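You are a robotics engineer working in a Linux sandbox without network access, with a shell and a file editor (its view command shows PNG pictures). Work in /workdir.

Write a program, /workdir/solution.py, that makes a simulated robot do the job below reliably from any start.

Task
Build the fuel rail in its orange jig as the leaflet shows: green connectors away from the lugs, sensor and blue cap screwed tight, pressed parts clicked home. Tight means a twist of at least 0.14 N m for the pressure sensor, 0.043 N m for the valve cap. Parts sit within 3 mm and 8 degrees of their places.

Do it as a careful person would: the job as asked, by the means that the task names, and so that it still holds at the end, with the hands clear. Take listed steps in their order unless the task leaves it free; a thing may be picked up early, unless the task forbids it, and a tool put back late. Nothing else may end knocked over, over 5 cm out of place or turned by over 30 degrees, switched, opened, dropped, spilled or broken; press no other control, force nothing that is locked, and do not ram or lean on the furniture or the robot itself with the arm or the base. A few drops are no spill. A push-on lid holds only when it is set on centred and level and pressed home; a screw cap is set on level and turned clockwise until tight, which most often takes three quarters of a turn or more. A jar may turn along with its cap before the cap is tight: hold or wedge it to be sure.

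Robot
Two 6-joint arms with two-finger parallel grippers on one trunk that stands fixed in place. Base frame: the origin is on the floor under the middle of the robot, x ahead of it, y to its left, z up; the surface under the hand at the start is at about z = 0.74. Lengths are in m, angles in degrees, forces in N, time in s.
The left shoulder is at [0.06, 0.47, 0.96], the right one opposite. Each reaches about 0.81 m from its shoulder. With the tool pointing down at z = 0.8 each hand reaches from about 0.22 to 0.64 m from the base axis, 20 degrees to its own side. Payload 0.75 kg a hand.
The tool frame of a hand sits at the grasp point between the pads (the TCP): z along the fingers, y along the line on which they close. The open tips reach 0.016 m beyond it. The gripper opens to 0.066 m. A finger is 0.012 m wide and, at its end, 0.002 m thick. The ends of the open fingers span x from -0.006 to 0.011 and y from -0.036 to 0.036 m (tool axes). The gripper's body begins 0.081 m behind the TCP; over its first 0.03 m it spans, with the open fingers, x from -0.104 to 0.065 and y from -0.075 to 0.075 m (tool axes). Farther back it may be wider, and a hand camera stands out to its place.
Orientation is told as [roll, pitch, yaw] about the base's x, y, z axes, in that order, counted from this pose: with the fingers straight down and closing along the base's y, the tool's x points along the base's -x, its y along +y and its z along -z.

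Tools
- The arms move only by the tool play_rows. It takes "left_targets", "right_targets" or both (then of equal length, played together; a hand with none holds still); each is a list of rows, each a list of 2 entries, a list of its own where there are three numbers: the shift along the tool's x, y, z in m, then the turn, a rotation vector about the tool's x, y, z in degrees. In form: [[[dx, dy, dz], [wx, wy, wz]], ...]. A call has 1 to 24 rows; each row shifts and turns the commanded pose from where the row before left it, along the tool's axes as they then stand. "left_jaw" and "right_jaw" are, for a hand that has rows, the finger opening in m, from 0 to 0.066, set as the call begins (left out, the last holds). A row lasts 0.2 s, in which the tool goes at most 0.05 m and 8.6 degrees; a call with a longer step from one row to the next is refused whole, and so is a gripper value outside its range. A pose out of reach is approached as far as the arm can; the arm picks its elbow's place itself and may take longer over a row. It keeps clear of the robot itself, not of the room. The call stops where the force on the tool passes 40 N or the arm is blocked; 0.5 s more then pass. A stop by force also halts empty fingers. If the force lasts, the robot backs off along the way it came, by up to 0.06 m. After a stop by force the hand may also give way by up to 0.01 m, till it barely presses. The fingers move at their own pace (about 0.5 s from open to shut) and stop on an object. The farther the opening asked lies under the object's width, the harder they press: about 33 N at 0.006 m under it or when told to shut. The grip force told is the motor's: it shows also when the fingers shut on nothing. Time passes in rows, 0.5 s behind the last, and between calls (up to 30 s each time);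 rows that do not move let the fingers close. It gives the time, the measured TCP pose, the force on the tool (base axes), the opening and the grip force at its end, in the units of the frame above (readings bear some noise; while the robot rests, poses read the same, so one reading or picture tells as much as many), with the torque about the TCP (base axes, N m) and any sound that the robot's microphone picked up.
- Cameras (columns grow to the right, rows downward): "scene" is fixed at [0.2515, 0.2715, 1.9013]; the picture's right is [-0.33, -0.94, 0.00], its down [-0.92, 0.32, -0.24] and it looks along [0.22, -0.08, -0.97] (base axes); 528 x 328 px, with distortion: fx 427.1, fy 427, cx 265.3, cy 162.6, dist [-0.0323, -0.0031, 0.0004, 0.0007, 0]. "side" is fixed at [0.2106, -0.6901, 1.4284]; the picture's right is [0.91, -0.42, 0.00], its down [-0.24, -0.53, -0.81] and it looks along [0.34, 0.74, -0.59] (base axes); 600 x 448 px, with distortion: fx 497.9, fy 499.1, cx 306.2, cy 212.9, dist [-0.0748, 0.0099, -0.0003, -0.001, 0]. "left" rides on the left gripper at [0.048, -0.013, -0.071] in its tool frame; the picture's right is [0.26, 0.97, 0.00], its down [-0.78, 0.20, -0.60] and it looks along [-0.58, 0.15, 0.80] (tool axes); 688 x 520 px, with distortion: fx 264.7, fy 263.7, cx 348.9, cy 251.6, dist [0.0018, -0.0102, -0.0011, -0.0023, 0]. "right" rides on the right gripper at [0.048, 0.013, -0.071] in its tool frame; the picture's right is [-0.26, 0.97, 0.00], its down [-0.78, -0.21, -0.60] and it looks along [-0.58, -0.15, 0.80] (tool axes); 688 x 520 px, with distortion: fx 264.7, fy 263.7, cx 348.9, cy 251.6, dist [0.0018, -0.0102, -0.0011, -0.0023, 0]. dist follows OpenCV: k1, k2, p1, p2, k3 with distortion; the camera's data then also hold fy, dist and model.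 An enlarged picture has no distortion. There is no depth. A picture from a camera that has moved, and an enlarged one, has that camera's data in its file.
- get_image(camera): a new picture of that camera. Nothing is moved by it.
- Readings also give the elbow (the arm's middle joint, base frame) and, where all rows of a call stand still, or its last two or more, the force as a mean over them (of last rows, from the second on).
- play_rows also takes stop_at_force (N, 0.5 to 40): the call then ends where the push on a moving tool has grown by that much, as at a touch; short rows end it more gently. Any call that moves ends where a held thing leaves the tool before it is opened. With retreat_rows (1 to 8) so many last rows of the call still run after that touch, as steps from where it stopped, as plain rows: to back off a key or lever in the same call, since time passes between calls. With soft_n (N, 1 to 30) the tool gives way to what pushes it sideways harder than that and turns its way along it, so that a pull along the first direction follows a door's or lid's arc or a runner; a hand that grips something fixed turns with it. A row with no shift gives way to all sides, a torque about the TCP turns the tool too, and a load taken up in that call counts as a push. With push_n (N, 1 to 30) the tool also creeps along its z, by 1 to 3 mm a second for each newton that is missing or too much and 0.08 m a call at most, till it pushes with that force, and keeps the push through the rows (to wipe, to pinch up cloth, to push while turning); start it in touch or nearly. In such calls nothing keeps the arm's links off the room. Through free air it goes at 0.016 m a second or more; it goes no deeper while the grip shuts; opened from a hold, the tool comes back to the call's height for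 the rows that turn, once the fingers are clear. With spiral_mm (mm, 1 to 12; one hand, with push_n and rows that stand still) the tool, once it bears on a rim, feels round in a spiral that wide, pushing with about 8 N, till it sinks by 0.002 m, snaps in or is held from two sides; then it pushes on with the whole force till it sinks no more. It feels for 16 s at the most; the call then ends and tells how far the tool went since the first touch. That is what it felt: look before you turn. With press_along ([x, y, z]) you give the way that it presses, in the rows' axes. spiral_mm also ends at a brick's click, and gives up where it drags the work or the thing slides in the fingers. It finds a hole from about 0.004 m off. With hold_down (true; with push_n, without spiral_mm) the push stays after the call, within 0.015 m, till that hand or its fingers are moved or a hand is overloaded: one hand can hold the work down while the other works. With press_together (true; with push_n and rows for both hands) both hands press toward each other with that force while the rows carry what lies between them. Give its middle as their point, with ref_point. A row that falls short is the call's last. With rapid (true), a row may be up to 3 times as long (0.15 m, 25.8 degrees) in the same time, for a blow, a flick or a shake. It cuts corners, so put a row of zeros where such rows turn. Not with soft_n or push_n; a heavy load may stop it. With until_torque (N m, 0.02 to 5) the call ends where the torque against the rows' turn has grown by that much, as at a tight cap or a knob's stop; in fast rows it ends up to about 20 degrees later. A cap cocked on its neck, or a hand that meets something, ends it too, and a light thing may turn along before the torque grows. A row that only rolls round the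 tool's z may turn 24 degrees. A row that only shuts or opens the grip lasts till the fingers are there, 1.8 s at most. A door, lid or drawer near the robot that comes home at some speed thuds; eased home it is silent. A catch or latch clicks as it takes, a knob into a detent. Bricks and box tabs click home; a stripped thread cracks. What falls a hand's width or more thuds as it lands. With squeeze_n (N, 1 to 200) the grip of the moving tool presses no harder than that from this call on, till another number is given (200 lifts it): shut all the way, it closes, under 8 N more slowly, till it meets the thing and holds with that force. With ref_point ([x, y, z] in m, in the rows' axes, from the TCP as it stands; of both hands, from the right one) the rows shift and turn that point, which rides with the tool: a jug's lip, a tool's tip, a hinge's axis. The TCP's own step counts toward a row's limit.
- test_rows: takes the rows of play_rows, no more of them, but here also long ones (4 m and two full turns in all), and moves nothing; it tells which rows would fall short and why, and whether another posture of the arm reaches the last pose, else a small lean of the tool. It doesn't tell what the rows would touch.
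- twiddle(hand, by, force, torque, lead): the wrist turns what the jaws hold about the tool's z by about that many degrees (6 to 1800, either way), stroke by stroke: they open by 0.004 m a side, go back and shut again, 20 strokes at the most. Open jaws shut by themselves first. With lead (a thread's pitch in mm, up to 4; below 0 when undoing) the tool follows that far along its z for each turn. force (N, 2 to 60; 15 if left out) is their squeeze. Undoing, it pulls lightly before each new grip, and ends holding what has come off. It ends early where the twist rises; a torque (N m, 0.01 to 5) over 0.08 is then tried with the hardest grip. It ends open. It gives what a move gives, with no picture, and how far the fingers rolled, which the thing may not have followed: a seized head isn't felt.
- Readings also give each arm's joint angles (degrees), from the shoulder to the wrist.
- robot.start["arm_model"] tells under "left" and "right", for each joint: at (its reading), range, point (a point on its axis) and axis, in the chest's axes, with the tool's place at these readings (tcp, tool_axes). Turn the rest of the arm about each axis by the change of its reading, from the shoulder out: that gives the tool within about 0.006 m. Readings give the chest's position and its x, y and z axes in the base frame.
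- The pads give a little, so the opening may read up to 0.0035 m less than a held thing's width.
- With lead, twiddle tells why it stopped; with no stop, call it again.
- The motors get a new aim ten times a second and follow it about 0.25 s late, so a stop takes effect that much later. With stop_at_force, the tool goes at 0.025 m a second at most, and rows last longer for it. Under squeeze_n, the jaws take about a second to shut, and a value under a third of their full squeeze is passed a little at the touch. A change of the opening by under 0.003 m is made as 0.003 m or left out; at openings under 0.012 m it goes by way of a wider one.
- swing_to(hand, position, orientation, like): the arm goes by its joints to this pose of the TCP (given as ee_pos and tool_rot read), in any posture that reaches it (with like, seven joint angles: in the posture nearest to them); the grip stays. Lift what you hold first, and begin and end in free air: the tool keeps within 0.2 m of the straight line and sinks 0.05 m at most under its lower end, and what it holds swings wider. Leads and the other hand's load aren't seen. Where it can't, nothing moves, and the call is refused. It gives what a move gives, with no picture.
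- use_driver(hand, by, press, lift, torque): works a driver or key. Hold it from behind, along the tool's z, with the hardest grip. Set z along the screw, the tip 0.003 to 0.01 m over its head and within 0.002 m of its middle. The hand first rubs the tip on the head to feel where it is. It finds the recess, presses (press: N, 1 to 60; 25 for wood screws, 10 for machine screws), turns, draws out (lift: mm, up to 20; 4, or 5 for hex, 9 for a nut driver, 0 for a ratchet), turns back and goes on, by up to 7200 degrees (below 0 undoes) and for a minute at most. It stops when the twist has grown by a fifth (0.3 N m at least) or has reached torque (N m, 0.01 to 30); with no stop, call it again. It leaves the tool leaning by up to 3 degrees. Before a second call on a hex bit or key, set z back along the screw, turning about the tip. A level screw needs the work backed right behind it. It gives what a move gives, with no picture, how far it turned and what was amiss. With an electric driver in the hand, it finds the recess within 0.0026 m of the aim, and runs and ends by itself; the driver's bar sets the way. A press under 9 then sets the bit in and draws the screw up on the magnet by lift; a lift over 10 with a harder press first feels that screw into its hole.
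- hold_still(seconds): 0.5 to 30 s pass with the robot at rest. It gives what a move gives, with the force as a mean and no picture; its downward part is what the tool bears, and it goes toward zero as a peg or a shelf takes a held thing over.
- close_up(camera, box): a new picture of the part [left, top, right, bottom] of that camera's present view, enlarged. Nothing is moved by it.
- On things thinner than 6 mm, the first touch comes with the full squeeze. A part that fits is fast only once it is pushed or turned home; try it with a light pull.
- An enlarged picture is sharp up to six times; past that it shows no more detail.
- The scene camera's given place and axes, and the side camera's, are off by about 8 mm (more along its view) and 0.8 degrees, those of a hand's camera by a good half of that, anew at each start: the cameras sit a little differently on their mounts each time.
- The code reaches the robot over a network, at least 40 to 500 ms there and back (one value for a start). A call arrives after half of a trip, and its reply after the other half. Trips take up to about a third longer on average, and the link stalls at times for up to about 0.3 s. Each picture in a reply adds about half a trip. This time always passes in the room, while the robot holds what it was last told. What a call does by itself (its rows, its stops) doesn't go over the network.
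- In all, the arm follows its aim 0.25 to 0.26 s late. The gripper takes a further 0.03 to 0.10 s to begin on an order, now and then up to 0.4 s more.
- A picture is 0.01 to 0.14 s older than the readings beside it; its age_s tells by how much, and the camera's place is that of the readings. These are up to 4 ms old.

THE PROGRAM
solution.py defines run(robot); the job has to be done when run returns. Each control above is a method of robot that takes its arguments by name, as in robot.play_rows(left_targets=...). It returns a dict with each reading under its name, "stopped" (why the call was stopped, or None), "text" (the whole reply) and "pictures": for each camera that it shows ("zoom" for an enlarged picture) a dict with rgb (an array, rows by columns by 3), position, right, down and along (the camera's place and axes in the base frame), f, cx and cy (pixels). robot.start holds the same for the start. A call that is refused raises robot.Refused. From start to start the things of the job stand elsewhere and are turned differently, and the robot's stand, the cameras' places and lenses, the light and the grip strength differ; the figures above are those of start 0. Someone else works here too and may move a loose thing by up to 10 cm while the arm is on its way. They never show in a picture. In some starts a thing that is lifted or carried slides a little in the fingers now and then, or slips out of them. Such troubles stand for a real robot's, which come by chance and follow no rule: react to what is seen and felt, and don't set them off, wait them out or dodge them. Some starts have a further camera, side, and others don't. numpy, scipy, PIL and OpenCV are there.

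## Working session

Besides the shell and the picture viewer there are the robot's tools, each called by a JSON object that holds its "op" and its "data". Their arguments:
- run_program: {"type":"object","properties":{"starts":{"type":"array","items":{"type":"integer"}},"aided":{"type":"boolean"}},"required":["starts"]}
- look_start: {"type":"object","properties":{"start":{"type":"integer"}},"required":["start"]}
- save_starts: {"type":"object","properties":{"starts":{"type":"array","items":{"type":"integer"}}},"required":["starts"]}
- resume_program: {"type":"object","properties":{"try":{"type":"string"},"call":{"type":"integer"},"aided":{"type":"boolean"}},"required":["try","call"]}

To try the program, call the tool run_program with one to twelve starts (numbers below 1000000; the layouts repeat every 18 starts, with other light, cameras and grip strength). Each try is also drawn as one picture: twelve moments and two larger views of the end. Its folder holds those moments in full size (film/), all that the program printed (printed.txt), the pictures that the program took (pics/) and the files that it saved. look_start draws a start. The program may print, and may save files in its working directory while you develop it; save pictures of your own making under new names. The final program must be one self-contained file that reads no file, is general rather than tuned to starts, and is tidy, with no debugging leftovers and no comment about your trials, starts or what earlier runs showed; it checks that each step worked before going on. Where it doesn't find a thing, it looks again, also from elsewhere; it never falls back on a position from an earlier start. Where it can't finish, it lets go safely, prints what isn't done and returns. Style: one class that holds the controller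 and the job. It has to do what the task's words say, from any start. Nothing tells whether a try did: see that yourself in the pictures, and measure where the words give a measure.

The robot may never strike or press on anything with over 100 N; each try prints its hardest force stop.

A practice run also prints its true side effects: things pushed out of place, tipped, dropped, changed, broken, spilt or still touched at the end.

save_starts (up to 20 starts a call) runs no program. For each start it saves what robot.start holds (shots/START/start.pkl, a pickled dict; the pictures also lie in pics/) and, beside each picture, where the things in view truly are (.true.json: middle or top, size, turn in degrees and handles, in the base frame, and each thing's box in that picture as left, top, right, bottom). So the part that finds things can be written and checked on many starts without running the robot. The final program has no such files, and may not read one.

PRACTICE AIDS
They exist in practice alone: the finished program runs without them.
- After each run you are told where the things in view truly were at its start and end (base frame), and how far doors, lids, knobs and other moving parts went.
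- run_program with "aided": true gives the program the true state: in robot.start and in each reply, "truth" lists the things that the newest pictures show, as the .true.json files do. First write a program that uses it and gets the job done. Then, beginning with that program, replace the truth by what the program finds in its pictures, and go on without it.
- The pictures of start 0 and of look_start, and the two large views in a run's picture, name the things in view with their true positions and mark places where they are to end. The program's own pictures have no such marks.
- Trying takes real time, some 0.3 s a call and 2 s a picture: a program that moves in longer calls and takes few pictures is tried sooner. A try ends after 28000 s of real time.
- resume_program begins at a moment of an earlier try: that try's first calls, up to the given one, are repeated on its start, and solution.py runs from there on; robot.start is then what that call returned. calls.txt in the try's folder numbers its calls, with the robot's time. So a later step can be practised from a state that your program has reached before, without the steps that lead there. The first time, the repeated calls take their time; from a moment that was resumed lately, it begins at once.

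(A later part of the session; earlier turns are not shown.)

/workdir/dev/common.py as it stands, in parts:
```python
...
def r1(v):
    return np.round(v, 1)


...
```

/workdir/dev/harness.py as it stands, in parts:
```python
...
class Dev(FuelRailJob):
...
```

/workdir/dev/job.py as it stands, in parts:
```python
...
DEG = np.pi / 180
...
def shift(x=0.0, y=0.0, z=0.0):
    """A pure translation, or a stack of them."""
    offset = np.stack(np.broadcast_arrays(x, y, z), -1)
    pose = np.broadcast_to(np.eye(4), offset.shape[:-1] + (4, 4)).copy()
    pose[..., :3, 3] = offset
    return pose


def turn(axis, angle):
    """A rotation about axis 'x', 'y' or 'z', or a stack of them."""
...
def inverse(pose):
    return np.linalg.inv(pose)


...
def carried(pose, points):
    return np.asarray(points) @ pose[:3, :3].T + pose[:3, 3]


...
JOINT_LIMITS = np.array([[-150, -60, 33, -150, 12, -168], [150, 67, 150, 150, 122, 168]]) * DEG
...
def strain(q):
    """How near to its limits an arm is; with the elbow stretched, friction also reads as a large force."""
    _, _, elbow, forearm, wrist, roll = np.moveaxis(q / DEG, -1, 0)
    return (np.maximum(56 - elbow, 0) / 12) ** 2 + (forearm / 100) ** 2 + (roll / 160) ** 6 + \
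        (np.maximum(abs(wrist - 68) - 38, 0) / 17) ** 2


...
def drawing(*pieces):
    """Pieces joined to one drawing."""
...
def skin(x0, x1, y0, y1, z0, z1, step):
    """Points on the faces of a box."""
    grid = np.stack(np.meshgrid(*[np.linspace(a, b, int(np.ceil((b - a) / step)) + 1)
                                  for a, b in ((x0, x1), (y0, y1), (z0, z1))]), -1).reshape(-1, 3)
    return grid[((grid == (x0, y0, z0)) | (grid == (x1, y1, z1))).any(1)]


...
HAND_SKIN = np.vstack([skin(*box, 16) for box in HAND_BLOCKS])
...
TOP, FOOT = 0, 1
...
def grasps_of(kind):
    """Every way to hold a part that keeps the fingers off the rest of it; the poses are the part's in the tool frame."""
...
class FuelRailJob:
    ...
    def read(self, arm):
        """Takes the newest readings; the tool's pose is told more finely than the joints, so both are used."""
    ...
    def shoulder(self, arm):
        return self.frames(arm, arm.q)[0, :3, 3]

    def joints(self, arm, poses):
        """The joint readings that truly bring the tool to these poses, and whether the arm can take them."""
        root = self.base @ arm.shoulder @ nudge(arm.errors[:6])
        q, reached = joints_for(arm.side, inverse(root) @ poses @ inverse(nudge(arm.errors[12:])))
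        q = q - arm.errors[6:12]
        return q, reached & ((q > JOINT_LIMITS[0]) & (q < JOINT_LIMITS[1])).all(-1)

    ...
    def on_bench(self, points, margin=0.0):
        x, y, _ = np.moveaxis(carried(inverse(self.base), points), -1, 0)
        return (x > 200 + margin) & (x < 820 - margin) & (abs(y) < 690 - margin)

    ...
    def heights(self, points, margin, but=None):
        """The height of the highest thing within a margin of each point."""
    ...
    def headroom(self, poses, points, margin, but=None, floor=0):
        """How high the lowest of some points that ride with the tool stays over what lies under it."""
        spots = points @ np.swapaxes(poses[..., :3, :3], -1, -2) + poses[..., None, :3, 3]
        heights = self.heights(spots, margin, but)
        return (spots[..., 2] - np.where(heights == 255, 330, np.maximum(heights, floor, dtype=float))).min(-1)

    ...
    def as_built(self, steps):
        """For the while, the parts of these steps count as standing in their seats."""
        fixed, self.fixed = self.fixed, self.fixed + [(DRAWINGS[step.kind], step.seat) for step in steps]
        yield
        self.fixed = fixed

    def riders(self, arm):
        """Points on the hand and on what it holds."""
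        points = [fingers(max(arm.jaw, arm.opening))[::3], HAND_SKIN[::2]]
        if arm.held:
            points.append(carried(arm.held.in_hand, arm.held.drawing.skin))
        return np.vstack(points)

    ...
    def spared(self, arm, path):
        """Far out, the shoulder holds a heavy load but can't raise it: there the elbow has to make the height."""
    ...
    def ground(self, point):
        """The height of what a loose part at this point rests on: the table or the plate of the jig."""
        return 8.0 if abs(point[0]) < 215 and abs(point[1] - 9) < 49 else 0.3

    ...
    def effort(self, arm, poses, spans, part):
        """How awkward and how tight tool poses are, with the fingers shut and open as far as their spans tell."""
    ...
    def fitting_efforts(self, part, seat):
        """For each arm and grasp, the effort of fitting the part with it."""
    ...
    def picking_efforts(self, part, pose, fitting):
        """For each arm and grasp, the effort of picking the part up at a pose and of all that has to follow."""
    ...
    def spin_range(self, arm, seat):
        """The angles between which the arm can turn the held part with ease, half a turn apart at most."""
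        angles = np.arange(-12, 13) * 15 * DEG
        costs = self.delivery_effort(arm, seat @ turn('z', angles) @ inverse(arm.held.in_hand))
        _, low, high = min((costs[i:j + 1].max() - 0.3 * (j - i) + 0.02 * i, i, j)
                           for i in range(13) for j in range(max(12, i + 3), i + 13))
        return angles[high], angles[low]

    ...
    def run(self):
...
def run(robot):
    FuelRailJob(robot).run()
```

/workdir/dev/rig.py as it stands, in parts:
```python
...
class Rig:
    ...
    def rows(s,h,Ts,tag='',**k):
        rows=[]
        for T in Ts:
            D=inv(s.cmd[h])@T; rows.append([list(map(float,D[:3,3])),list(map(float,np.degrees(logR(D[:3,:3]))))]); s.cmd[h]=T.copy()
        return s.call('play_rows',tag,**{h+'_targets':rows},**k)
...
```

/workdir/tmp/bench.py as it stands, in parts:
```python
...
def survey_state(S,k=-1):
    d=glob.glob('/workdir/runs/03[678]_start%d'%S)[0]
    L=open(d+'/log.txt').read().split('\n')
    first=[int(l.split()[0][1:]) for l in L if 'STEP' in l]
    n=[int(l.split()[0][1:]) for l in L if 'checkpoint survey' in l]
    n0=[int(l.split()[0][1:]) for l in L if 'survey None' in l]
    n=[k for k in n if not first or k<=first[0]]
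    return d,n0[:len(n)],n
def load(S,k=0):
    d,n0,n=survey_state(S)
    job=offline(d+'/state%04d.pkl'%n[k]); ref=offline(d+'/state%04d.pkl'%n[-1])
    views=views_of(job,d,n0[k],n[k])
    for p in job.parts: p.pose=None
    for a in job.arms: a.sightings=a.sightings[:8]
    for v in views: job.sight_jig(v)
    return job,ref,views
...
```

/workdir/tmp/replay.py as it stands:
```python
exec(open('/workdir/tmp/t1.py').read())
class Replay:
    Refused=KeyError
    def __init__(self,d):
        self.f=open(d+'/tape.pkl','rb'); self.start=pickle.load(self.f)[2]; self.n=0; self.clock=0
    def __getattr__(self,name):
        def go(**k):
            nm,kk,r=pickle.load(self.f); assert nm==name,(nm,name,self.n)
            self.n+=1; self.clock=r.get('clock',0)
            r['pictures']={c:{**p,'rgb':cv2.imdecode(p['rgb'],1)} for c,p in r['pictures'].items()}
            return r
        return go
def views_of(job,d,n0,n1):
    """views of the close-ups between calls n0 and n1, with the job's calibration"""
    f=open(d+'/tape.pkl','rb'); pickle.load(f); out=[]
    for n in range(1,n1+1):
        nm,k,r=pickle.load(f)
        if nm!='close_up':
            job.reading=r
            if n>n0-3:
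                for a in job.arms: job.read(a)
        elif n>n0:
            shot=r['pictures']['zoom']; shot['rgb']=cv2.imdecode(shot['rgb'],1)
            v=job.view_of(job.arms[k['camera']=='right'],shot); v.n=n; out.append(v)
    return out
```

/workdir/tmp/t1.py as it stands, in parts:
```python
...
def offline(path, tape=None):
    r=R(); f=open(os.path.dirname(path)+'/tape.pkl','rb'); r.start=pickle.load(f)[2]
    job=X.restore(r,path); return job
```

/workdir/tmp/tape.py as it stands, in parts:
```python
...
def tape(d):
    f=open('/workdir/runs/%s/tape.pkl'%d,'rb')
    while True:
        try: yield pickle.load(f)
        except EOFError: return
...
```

View /workdir/tmp/m.png

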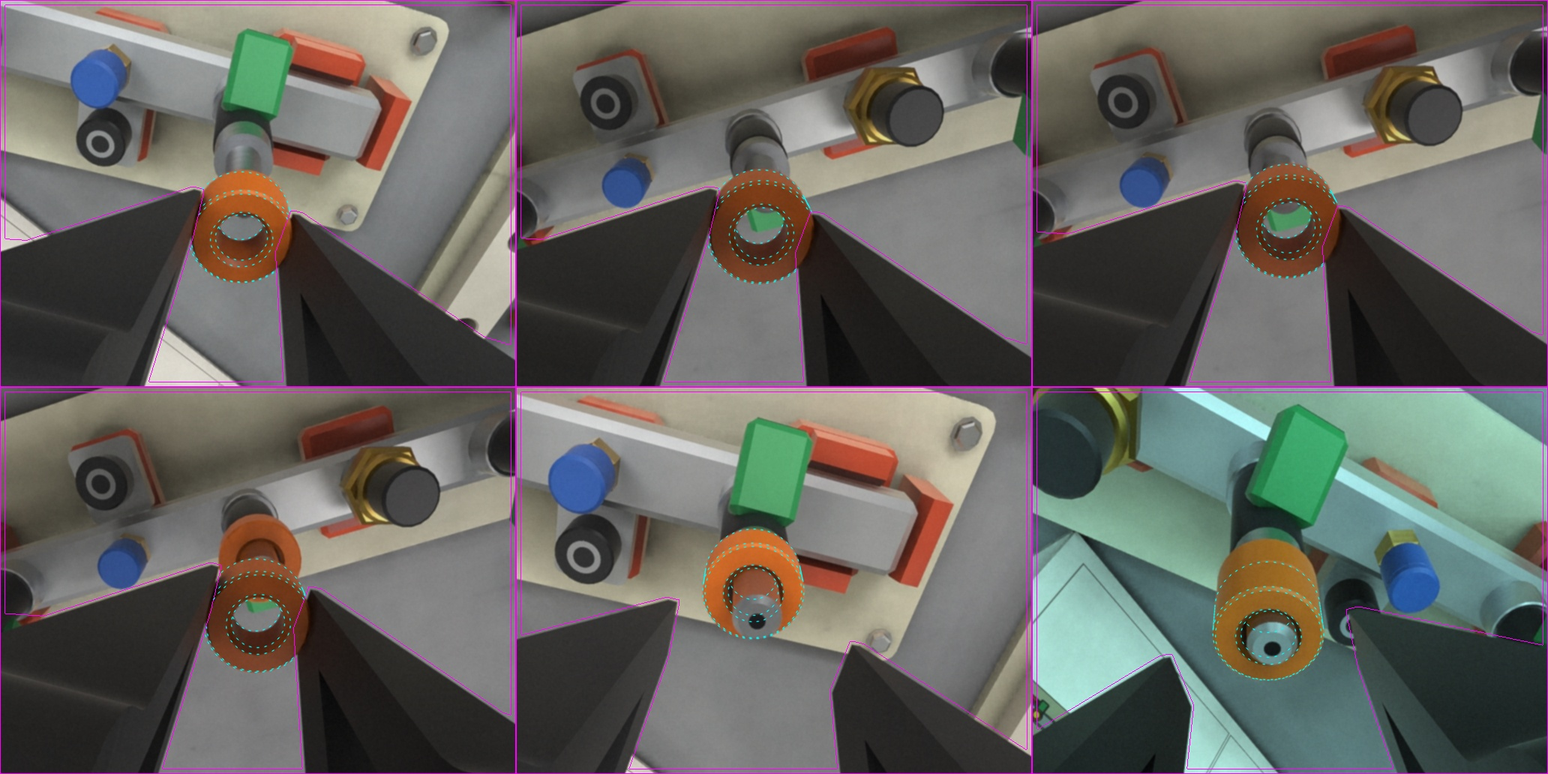

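```bash
cd /workdir; cat > tmp/d6.py <<'E'
import sys; sys.argv=['x']
exec(open('/workdir/tmp/bench.py').read())
for S in (0,8,15):
    d,n0,n=survey_state(S); job=offline(d+'/state%04d.pkl'%n[-1])
    for p in job.parts: p.pose=None
    step=job.steps[6]; part=[p for p in job.parts if p.kind=='bush'][0]
    g=grasps_of('bush'); rows=np.flatnonzero((g.ends==TOP)&(abs(g.leans)<61*DEG))
    print('start',S)
    with job.as_built(job.steps[:6]):
        for tilt in (0,5,10,15,20,25):
            best={}
            for h in (0,2,4,6,8,10,14):
                b=(np.inf,)
                for heading in np.arange(0,360,15 if tilt else 360):
                    pose=shift(z=h)@step.seat@turn('z',heading*DEG)@turn('y',tilt*DEG)@turn('z',-heading*DEG)
                    for arm in job.arms:
                        c=job.effort(arm,pose@inverse(g.poses[rows]),g.spans[rows],part)+g.drawbacks[rows]
                        k=c.argmin()
                        if c[k]<b[0]: b=(round(c[k],1),int(heading),arm.name[0],round(g.leans[rows[k]]/DEG),round(g.drawbacks[rows[k]]))
                if b[0]<np.inf: best[h]=b
                if len(best)>=3: break
            print('  tilt',tilt,{h:tuple(map(lambda x: x if isinstance(x,str) else float(x),b)) for h,b in best.items()})
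E
python3 tmp/d6.py
```

```text
start 0
  tilt 0 {}
  tilt 5 {}
  tilt 10 {14: (4.3, 105.0, 'l', 40.0, 1.0)}
  tilt 15 {10: (3.9, 180.0, 'l', 20.0, 1.0), 14: (2.8, 150.0, 'l', 30.0, 1.0)}
  tilt 20 {2: (4.4, 165.0, 'l', 20.0, 1.0), 4: (4.4, 165.0, 'l', 20.0, 1.0), 6: (4.3, 165.0, 'l', 20.0, 1.0)}
  tilt 25 {0: (4.2, 150.0, 'l', 30.0, 1.0), 2: (3.6, 165.0, 'l', 20.0, 1.0), 4: (3.6, 165.0, 'l', 20.0, 1.0)}
start 8
  tilt 0 {0: (2.5, 0.0, 'r', 10.0, 1.0), 2: (2.5, 0.0, 'r', 10.0, 1.0), 4: (1.5, 0.0, 'r', 10.0, 0.0)}
  tilt 5 {0: (1.8, 60.0, 'r', 10.0, 0.0), 2: (1.8, 60.0, 'r', 10.0, 0.0), 4: (1.9, 60.0, 'r', 10.0, 0.0)}
  tilt 10 {0: (1.1, 30.0, 'r', 10.0, 0.0), 2: (0.8, 15.0, 'r', 10.0, 0.0), 4: (0.8, 15.0, 'r', 10.0, 0.0)}
  tilt 15 {0: (0.8, 45.0, 'r', 20.0, 0.0), 2: (0.8, 45.0, 'r', 20.0, 0.0), 4: (0.6, 30.0, 'r', 10.0, 0.0)}
  tilt 20 {0: (0.7, 60.0, 'r', 20.0, 0.0), 2: (0.4, 45.0, 'r', 20.0, 0.0), 4: (0.4, 45.0, 'r', 20.0, 0.0)}
  tilt 25 {0: (0.7, 60.0, 'r', 30.0, 0.0), 2: (0.6, 45.0, 'r', 30.0, 0.0), 4: (0.5, 45.0, 'r', 30.0, 0.0)}
start 15
  tilt 0 {0: (1.8, 0.0, 'l', 10.0, 1.0), 2: (1.8, 0.0, 'l', 10.0, 1.0), 4: (0.8, 0.0, 'l', 10.0, 0.0)}
  tilt 5 {0: (0.8, 120.0, 'l', 10.0, 0.0), 2: (0.8, 120.0, 'l', 10.0, 0.0), 4: (0.8, 120.0, 'l', 10.0, 0.0)}
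  tilt 10 {0: (0.6, 120.0, 'l', 10.0, 0.0), 2: (0.4, 90.0, 'l', 20.0, 0.0), 4: (0.4, 90.0, 'l', 20.0, 0.0)}
  tilt 15 {0: (0.4, 105.0, 'l', 20.0, 0.0), 2: (0.4, 105.0, 'l', 20.0, 0.0), 4: (0.4, 150.0, 'l', 10.0, 0.0)}
  tilt 20 {0: (0.5, 90.0, 'l', 30.0, 0.0), 2: (0.4, 135.0, 'l', 20.0, 0.0), 4: (0.4, 135.0, 'l', 20.0, 0.0)}
  tilt 25 {0: (0.3, 120.0, 'l', 30.0, 0.0), 2: (0.3, 105.0, 'l', 30.0, 0.0), 4: (0.3, 105.0, 'l', 30.0, 0.0)}
```

```bash
cd /workdir; cat > tmp/sim.py <<'E'
"""Ideal-physics planner check: python3 tmp/sim.py [-v] seeds...  (seeds < 18: real layouts)"""
import sys; ARGS=sys.argv[1:]; sys.argv=['x']
exec(open('/workdir/tmp/bench.py').read())
VERBOSE='-v' in ARGS
REAL={}
def real(S):
    d,n0,n=survey_state(S); return d+'/state%04d.pkl'%n[-1]
class Sim(FuelRailJob):
    restore=classmethod(Dev.restore.__func__)
    def log(self,*a):
        self.events.append(' '.join(map(str,a)))
        if VERBOSE: print('   ',*a,flush=True)
    def anchor(self,arm): pass
    def call(self,*a,**k): pass
    def send(self,arm,aims,**k): return True
    def drive(self,arm,path,exact=False):
        path=self.spared(arm,path)
        poses=np.array([self.pose(arm,q) for q in path])
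        bad=[q for q in path if ((q<JOINT_LIMITS[0]-4*DEG)|(q>JOINT_LIMITS[1]+4*DEG)).any()]
        if bad: self.warn.append('limit %s %s'%(sys._getframe(1).f_code.co_name,(bad[0]/DEG).round()))
        room=self.headroom(poses,HAND_SKIN,1).min()
        if room<0: self.warn.append('hand hits %s %.0f %s'%(sys._getframe(1).f_code.co_name,room,self.events[-1:]))
        if sys._getframe(1).f_code.co_name=='travel':
            room=self.headroom(poses,self.riders(arm),1).min()
            if room<0: self.warn.append('travel hits %.0f %s'%(room,self.events[-1:]))
        arm.q=path[-1]; self.moves+=1
        return True
    def move(self,arm,goal,step=20.0,exact=False):
        ok=super().move(arm,goal,step,exact)
        e=np.linalg.norm((self.pose(arm)-goal)[:3,3])
        if exact and e>2: self.warn.append('short %s %.0f'%(sys._getframe(1).f_code.co_name,e))
        return ok
    def grip(self,arm,opening,**k):
        arm.jaw=opening; arm.opening=opening if opening else self.width
    def picture(self,arm,*a,**k): return Record(pose=self.pose(arm)@arm.camera)
    def follow(self,view,shape,pose,doubt,blockers): return Record(pose=pose,merit=0.8)
    def survey(self,*a): self.log('survey')
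    def close_on(self,arm,part,grasp,pose):
        g=grasps_of(part.kind); self.width=g.widths[grasp]
        self.log('close',part.kind,arm.name,r1(pose[:3,3]),'w',g.widths[grasp],'end',g.ends[grasp],'lean',round(g.leans[grasp]/DEG))
        self.grips+=1
        return super().close_on(arm,part,grasp,pose)
    def push(self,arm,goal,point,depth,most):
        self.move(arm,goal,5,True); self.clicked=most>9; self.log('push',arm.name,(arm.q/DEG).round()); return 0.0
    def bear(self,*a): pass
    def screw(self,arm,step,seat,height):
        a,b=self.spin_range(arm,seat); self.log('range',round((a-b)/DEG))
        if a-b<85*DEG: self.warn.append('small range %d'%((a-b)/DEG))
        return True
    def inspect(self,arm,step):
        step.part.pose=step.seat; return np.zeros(5)
    def put_down(self,arm,fitting):
        part=arm.held; r=super().put_down(arm,fitting); self.log('put',r,None if part.pose is None else r1(part.pose[:3,3])); return r
    def set_aside(self,part):
        self.log('ASIDE',part.kind,r1(part.pose[:3,3])); self.asides+=1; return super().set_aside(part)
    def perform(self,step):
        self.log('STEP',step.kind,step.seat[:2,3]); g=self.grips; ok=super().perform(step)
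        if step.kind=='rail': self.rail_grips=sum(e.startswith('close rail') for e in self.events)
        return ok
def layout(seed):
    r=R(); r.start=pickle.load(open(os.path.dirname(real(0))+'/tape.pkl','rb'))[2]
    job=Sim.restore(r,real(seed%18))
    if not REAL:
        REAL.update(pickle.load(open('/workdir/tmp/real.pkl','rb')) if os.path.exists('/workdir/tmp/real.pkl') else {})
    if not REAL:
        for S in range(18):
            for p in offline(real(S)).parts:
                if p.pose is not None: REAL.setdefault(p.kind,[]).append(p.pose)
        pickle.dump(REAL,open('/workdir/tmp/real.pkl','wb'))
    rng=np.random.default_rng(seed)
    if seed==10: [p for p in job.parts if p.pose is None][0].pose=shift(-24,91,8.9)@turn('z',1.5)@turn('y',np.pi/2)
    if seed>=18:
        for p in job.parts: p.pose=None
        for p in job.parts:
            for _ in range(1000):
                pose=REAL[p.kind][rng.integers(len(REAL[p.kind]))].copy()
                mid=carried(pose,p.drawing.middle); s=15 if p.kind=='rail' else 40
                yaw=rng.normal(0,0.08)+np.pi*(rng.random()<0.2) if p.kind=='rail' else rng.uniform(0,7)
                pose=shift(*(mid[:2]+rng.normal(0,s,2)))@turn('z',yaw)@shift(*-mid[:2])@pose
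                pts=carried(pose,p.drawing.skin); low=pts[:,2].min()
                g=job.ground(carried(pose,p.drawing.middle)); pose=shift(z=g-low)@pose; pts=carried(pose,p.drawing.skin)
                if (job.heights(pts,3)<=g).all() and job.on_bench(pts,25).all() and min(np.linalg.norm(job.shoulder(a)[:2]-pose[:2,3]) for a in job.arms)<740:
                    p.pose=pose; break
    job.events,job.warn,job.moves,job.grips,job.asides,job.rail_grips=[],[],0,0,0,0
    job.get_ready=lambda: True
    for a in job.arms: a.held=None
    return job
if ARGS and ARGS[-1].isdigit():
  import io,contextlib
  for seed in [int(a) for a in ARGS if a.isdigit()]:
    job=layout(seed); t=time.process_time(); out=io.StringIO()
    with contextlib.redirect_stdout(sys.stdout if VERBOSE else out):
        try: job.run()
        except Exception: print(traceback.format_exc()[-700:])
    left=[s for s in job.steps if not s.done]
    print(seed,'OK' if not left else 'FAIL at %s %s'%(left[0].kind,left[0].seat[:2,3]),'%.0fs'%(time.process_time()-t),'grips',job.grips,'rail',job.rail_grips,'asides',job.asides,job.warn[:4],out.getvalue() if 'Error' in out.getvalue() else '',flush=True)
E
(python3 tmp/sim.py 0 1 2 3 4 5 6 7 8 > tmp/b1.txt 2>&1 &  python3 tmp/sim.py 9 10 11 12 13 14 15 16 17 > tmp/b2.txt 2>&1; wait); cat tmp/b1.txt tmp/b2.txt | cut -c1-420
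```

```text
0 OK 81s grips 36 rail 3 asides 1 ["travel hits -6 ['close bush left [  79.  -172.4  142.8] w 17.8 end 0 lean -30']"] 
1 FAIL at injector [139.5   0. ] 36s grips 22 rail 2 asides 0 [] 
2 OK 89s grips 38 rail 1 asides 2 ["travel hits -19 ['close bush right [-66.5 -23.8 109.2] w 17.8 end 0 lean 0']"] 
3 OK 83s grips 40 rail 3 asides 1 ["travel hits -19 ['close bush right [-102.8  -18.6  141.5] w 17.8 end 0 lean 0']", 'limit travel [ 18.  57.  37.  54. 126.  77.]'] 
4 FAIL at rail [0. 0.] 11s grips 7 rail 7 asides 0 ["hand hits travel -101 ['put False None']", "travel hits -217 ['put False None']"] 
5 FAIL at injector [139.5   0. ] 49s grips 22 rail 2 asides 0 ["travel hits -6 ['close bush left [172.2 -53.8  90.8] w 17.8 end 0 lean -30']"] 
6 OK 78s grips 38 rail 2 asides 1 ["travel hits -19 ['close bush right [-141.   -95.4  113.1] w 17.8 end 0 lean 0']"] 
7 OK 78s grips 37 rail 2 asides 0 ["travel hits -19 ['close bush right [-70.9 -38.2 123.2] w 17.8 end 0 lean 0']"] 
8 FAIL at rail [0. 0.] 11s grips 8 rail 6 asides 2 ["travel hits -250 ['put False None']"] 
9 FAIL at bush [93. 26.] 41s grips 13 rail 2 asides 2 [] 
10 FAIL at rail [0. 0.] 17s grips 6 rail 3 asides 3 ["travel hits -224 ['put False None']"] 
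11 FAIL at injector [139.5   0. ] 54s grips 23 rail 3 asides 0 ["travel hits -6 ['close bush right [ 147.5 -117.4  108.1] w 17.8 end 0 lean 10']"] 
12 FAIL at rail [0. 0.] 17s grips 3 rail 2 asides 1 ["travel hits -238 ['put False None']"] 
13 OK 93s grips 39 rail 3 asides 0 ["travel hits -19 ['close bush right [-202.1  -62.1  150.9] w 17.8 end 0 lean 0']"] 
14 FAIL at rail [0. 0.] 13s grips 5 rail 5 asides 1 [] 
15 FAIL at injector [139.5   0. ] 44s grips 22 rail 2 asides 0 [] 
16 FAIL at rail [0. 0.] 11s grips 8 rail 7 asides 1 [] 
17 FAIL at bush [-93.  26.] 39s grips 14 rail 1 asides 0 [] 
```

```bash
cd /workdir; cat > tmp/d7.py <<'E'
import sys; sys.argv=['x']
exec(open('/workdir/tmp/sim.py').read())
g=grasps_of('rail'); print(len(g.poses))
for S in range(18):
    job=layout(S); part=job.parts[0]
    fitting=job.fitting_efforts(part,job.steps[0].seat)
    costs=job.picking_efforts(part,part.pose,fitting)
    i,k=np.unravel_index(costs.argmin(),costs.shape); arm=job.arms[i]
    q=job.joints(arm,part.pose@inverse(g.poses[k]))[0]
    pose0=part.pose; part.pose=None
    n=200000; rng=job.rng
    spots=np.c_[rng.uniform(230,700,n),rng.uniform(-680,680,n),np.zeros(n)]
    poses=shift(*(carried(job.base,spots)*(1,1,0)).T)@turn('z',rng.uniform(0,2*np.pi,n))
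    qs,ok=job.joints(arm,poses@inverse(g.poses[k])); ok&=(strain(qs)<4)&(qs[:,1]>q[1])
    poses=poses[ok]
    pts=part.drawing.skin[::5]@np.swapaxes(poses[:,:3,:3],1,2)+poses[:,None,:3,3]
    best=job.arms[fitting.min(1).argmin()]
    R_=np.linalg.norm(poses[:,:2,3]-job.shoulder(best)[:2],axis=1)
    Rs=np.linalg.norm(job.shoulder(best)[:2])
    out=[]
    for m in (22,10):
        for edge in (30,0):
            free=((job.heights(pts,m)==0)&job.on_bench(pts,edge)).all(1)
            out.append((int(free.sum()),int((free&(R_<Rs+10)).sum()),int(R_[free].min()) if free.any() else None))
    print(S,arm.name,best.name,'fit',r1(fitting.min(1)),'R %.0f Rs %.0f'%(np.linalg.norm(pose0[:2,3]-job.shoulder(arm)[:2]),Rs),'lean',round(g.leans[k]/DEG),'q1 %.0f'%(q[1]/DEG),len(poses),out)
E
python3 tmp/d7.py
```

```text
992
0 left left fit [1.4 5.4] R 698 Rs 579 lean 40 q1 61 4751 [(112, 18, 458), (168, 45, 450), (196, 49, 450), (267, 89, 449)]
1 right right fit [5.  1.5] R 655 Rs 582 lean 35 q1 55 11741 [(241, 198, 435), (330, 262, 435), (383, 236, 435), (543, 329, 435)]
2 right right fit [2.2 1.3] R 432 Rs 571 lean -10 q1 36 35418 [(1400, 1400, 428), (2055, 2046, 421), (1863, 1836, 422), (2863, 2804, 421)]
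3 right right fit [10.1  0.2] R 648 Rs 512 lean 30 q1 54 10907 [(16, 12, 470), (26, 22, 468), (110, 76, 448), (139, 103, 448)]
4 right right fit [10.1  0.1] R 603 Rs 505 lean 20 q1 50 15208 [(100, 35, 474), (157, 83, 468), (257, 76, 470), (345, 130, 468)]
5 left left fit [1.4 5.4] R 671 Rs 580 lean 35 q1 57 8283 [(158, 53, 444), (271, 130, 444), (260, 94, 444), (402, 194, 444)]
6 right right fit [9.5 0.2] R 576 Rs 507 lean 45 q1 41 32852 [(73, 10, 429), (179, 84, 362), (256, 30, 307), (448, 141, 304)]
7 right right fit [2.2 1.4] R 638 Rs 578 lean 30 q1 52 13370 [(122, 108, 446), (209, 194, 438), (275, 211, 443), (400, 321, 438)]
8 left left fit [1.5 2.2] R 670 Rs 582 lean 35 q1 57 9385 [(29, 20, 442), (82, 51, 440), (149, 100, 438), (224, 147, 438)]
9 left left fit [1.4 5.7] R 680 Rs 576 lean 40 q1 59 6392 [(167, 32, 431), (270, 86, 431), (251, 62, 431), (364, 123, 431)]
10 right right fit [inf 0.3] R 678 Rs 524 lean 40 q1 57 8993 [(41, 34, 423), (102, 93, 422), (100, 69, 421), (179, 139, 421)]
11 left left fit [1.3 2.2] R 687 Rs 574 lean 40 q1 58 6624 [(100, 49, 432), (170, 94, 432), (196, 87, 432), (287, 149, 432)]
12 right right fit [3.1 0.7] R 682 Rs 542 lean 40 q1 58 8607 [(120, 108, 421), (178, 155, 421), (174, 133, 421), (251, 195, 421)]
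13 right right fit [9.1 0.1] R 645 Rs 510 lean 30 q1 53 12492 [(98, 8, 455), (127, 23, 448), (316, 18, 446), (388, 47, 446)]
14 right right fit [inf 0.3] R 630 Rs 525 lean 25 q1 53 11989 [(33, 0, 632), (45, 4, 479), (96, 4, 469), (155, 38, 463)]
15 left left fit [0.  7.7] R 657 Rs 507 lean 35 q1 53 13944 [(120, 49, 427), (205, 88, 427), (204, 82, 427), (309, 137, 427)]
16 right right fit [inf  0.] R 601 Rs 475 lean 15 q1 53 11880 [(60, 0, 503), (128, 0, 503), (224, 0, 503), (346, 0, 503)]
17 right right fit [8.6 0.2] R 574 Rs 511 lean -35 q1 41 34851 [(125, 51, 336), (322, 192, 328), (584, 248, 327), (995, 503, 327)]
```

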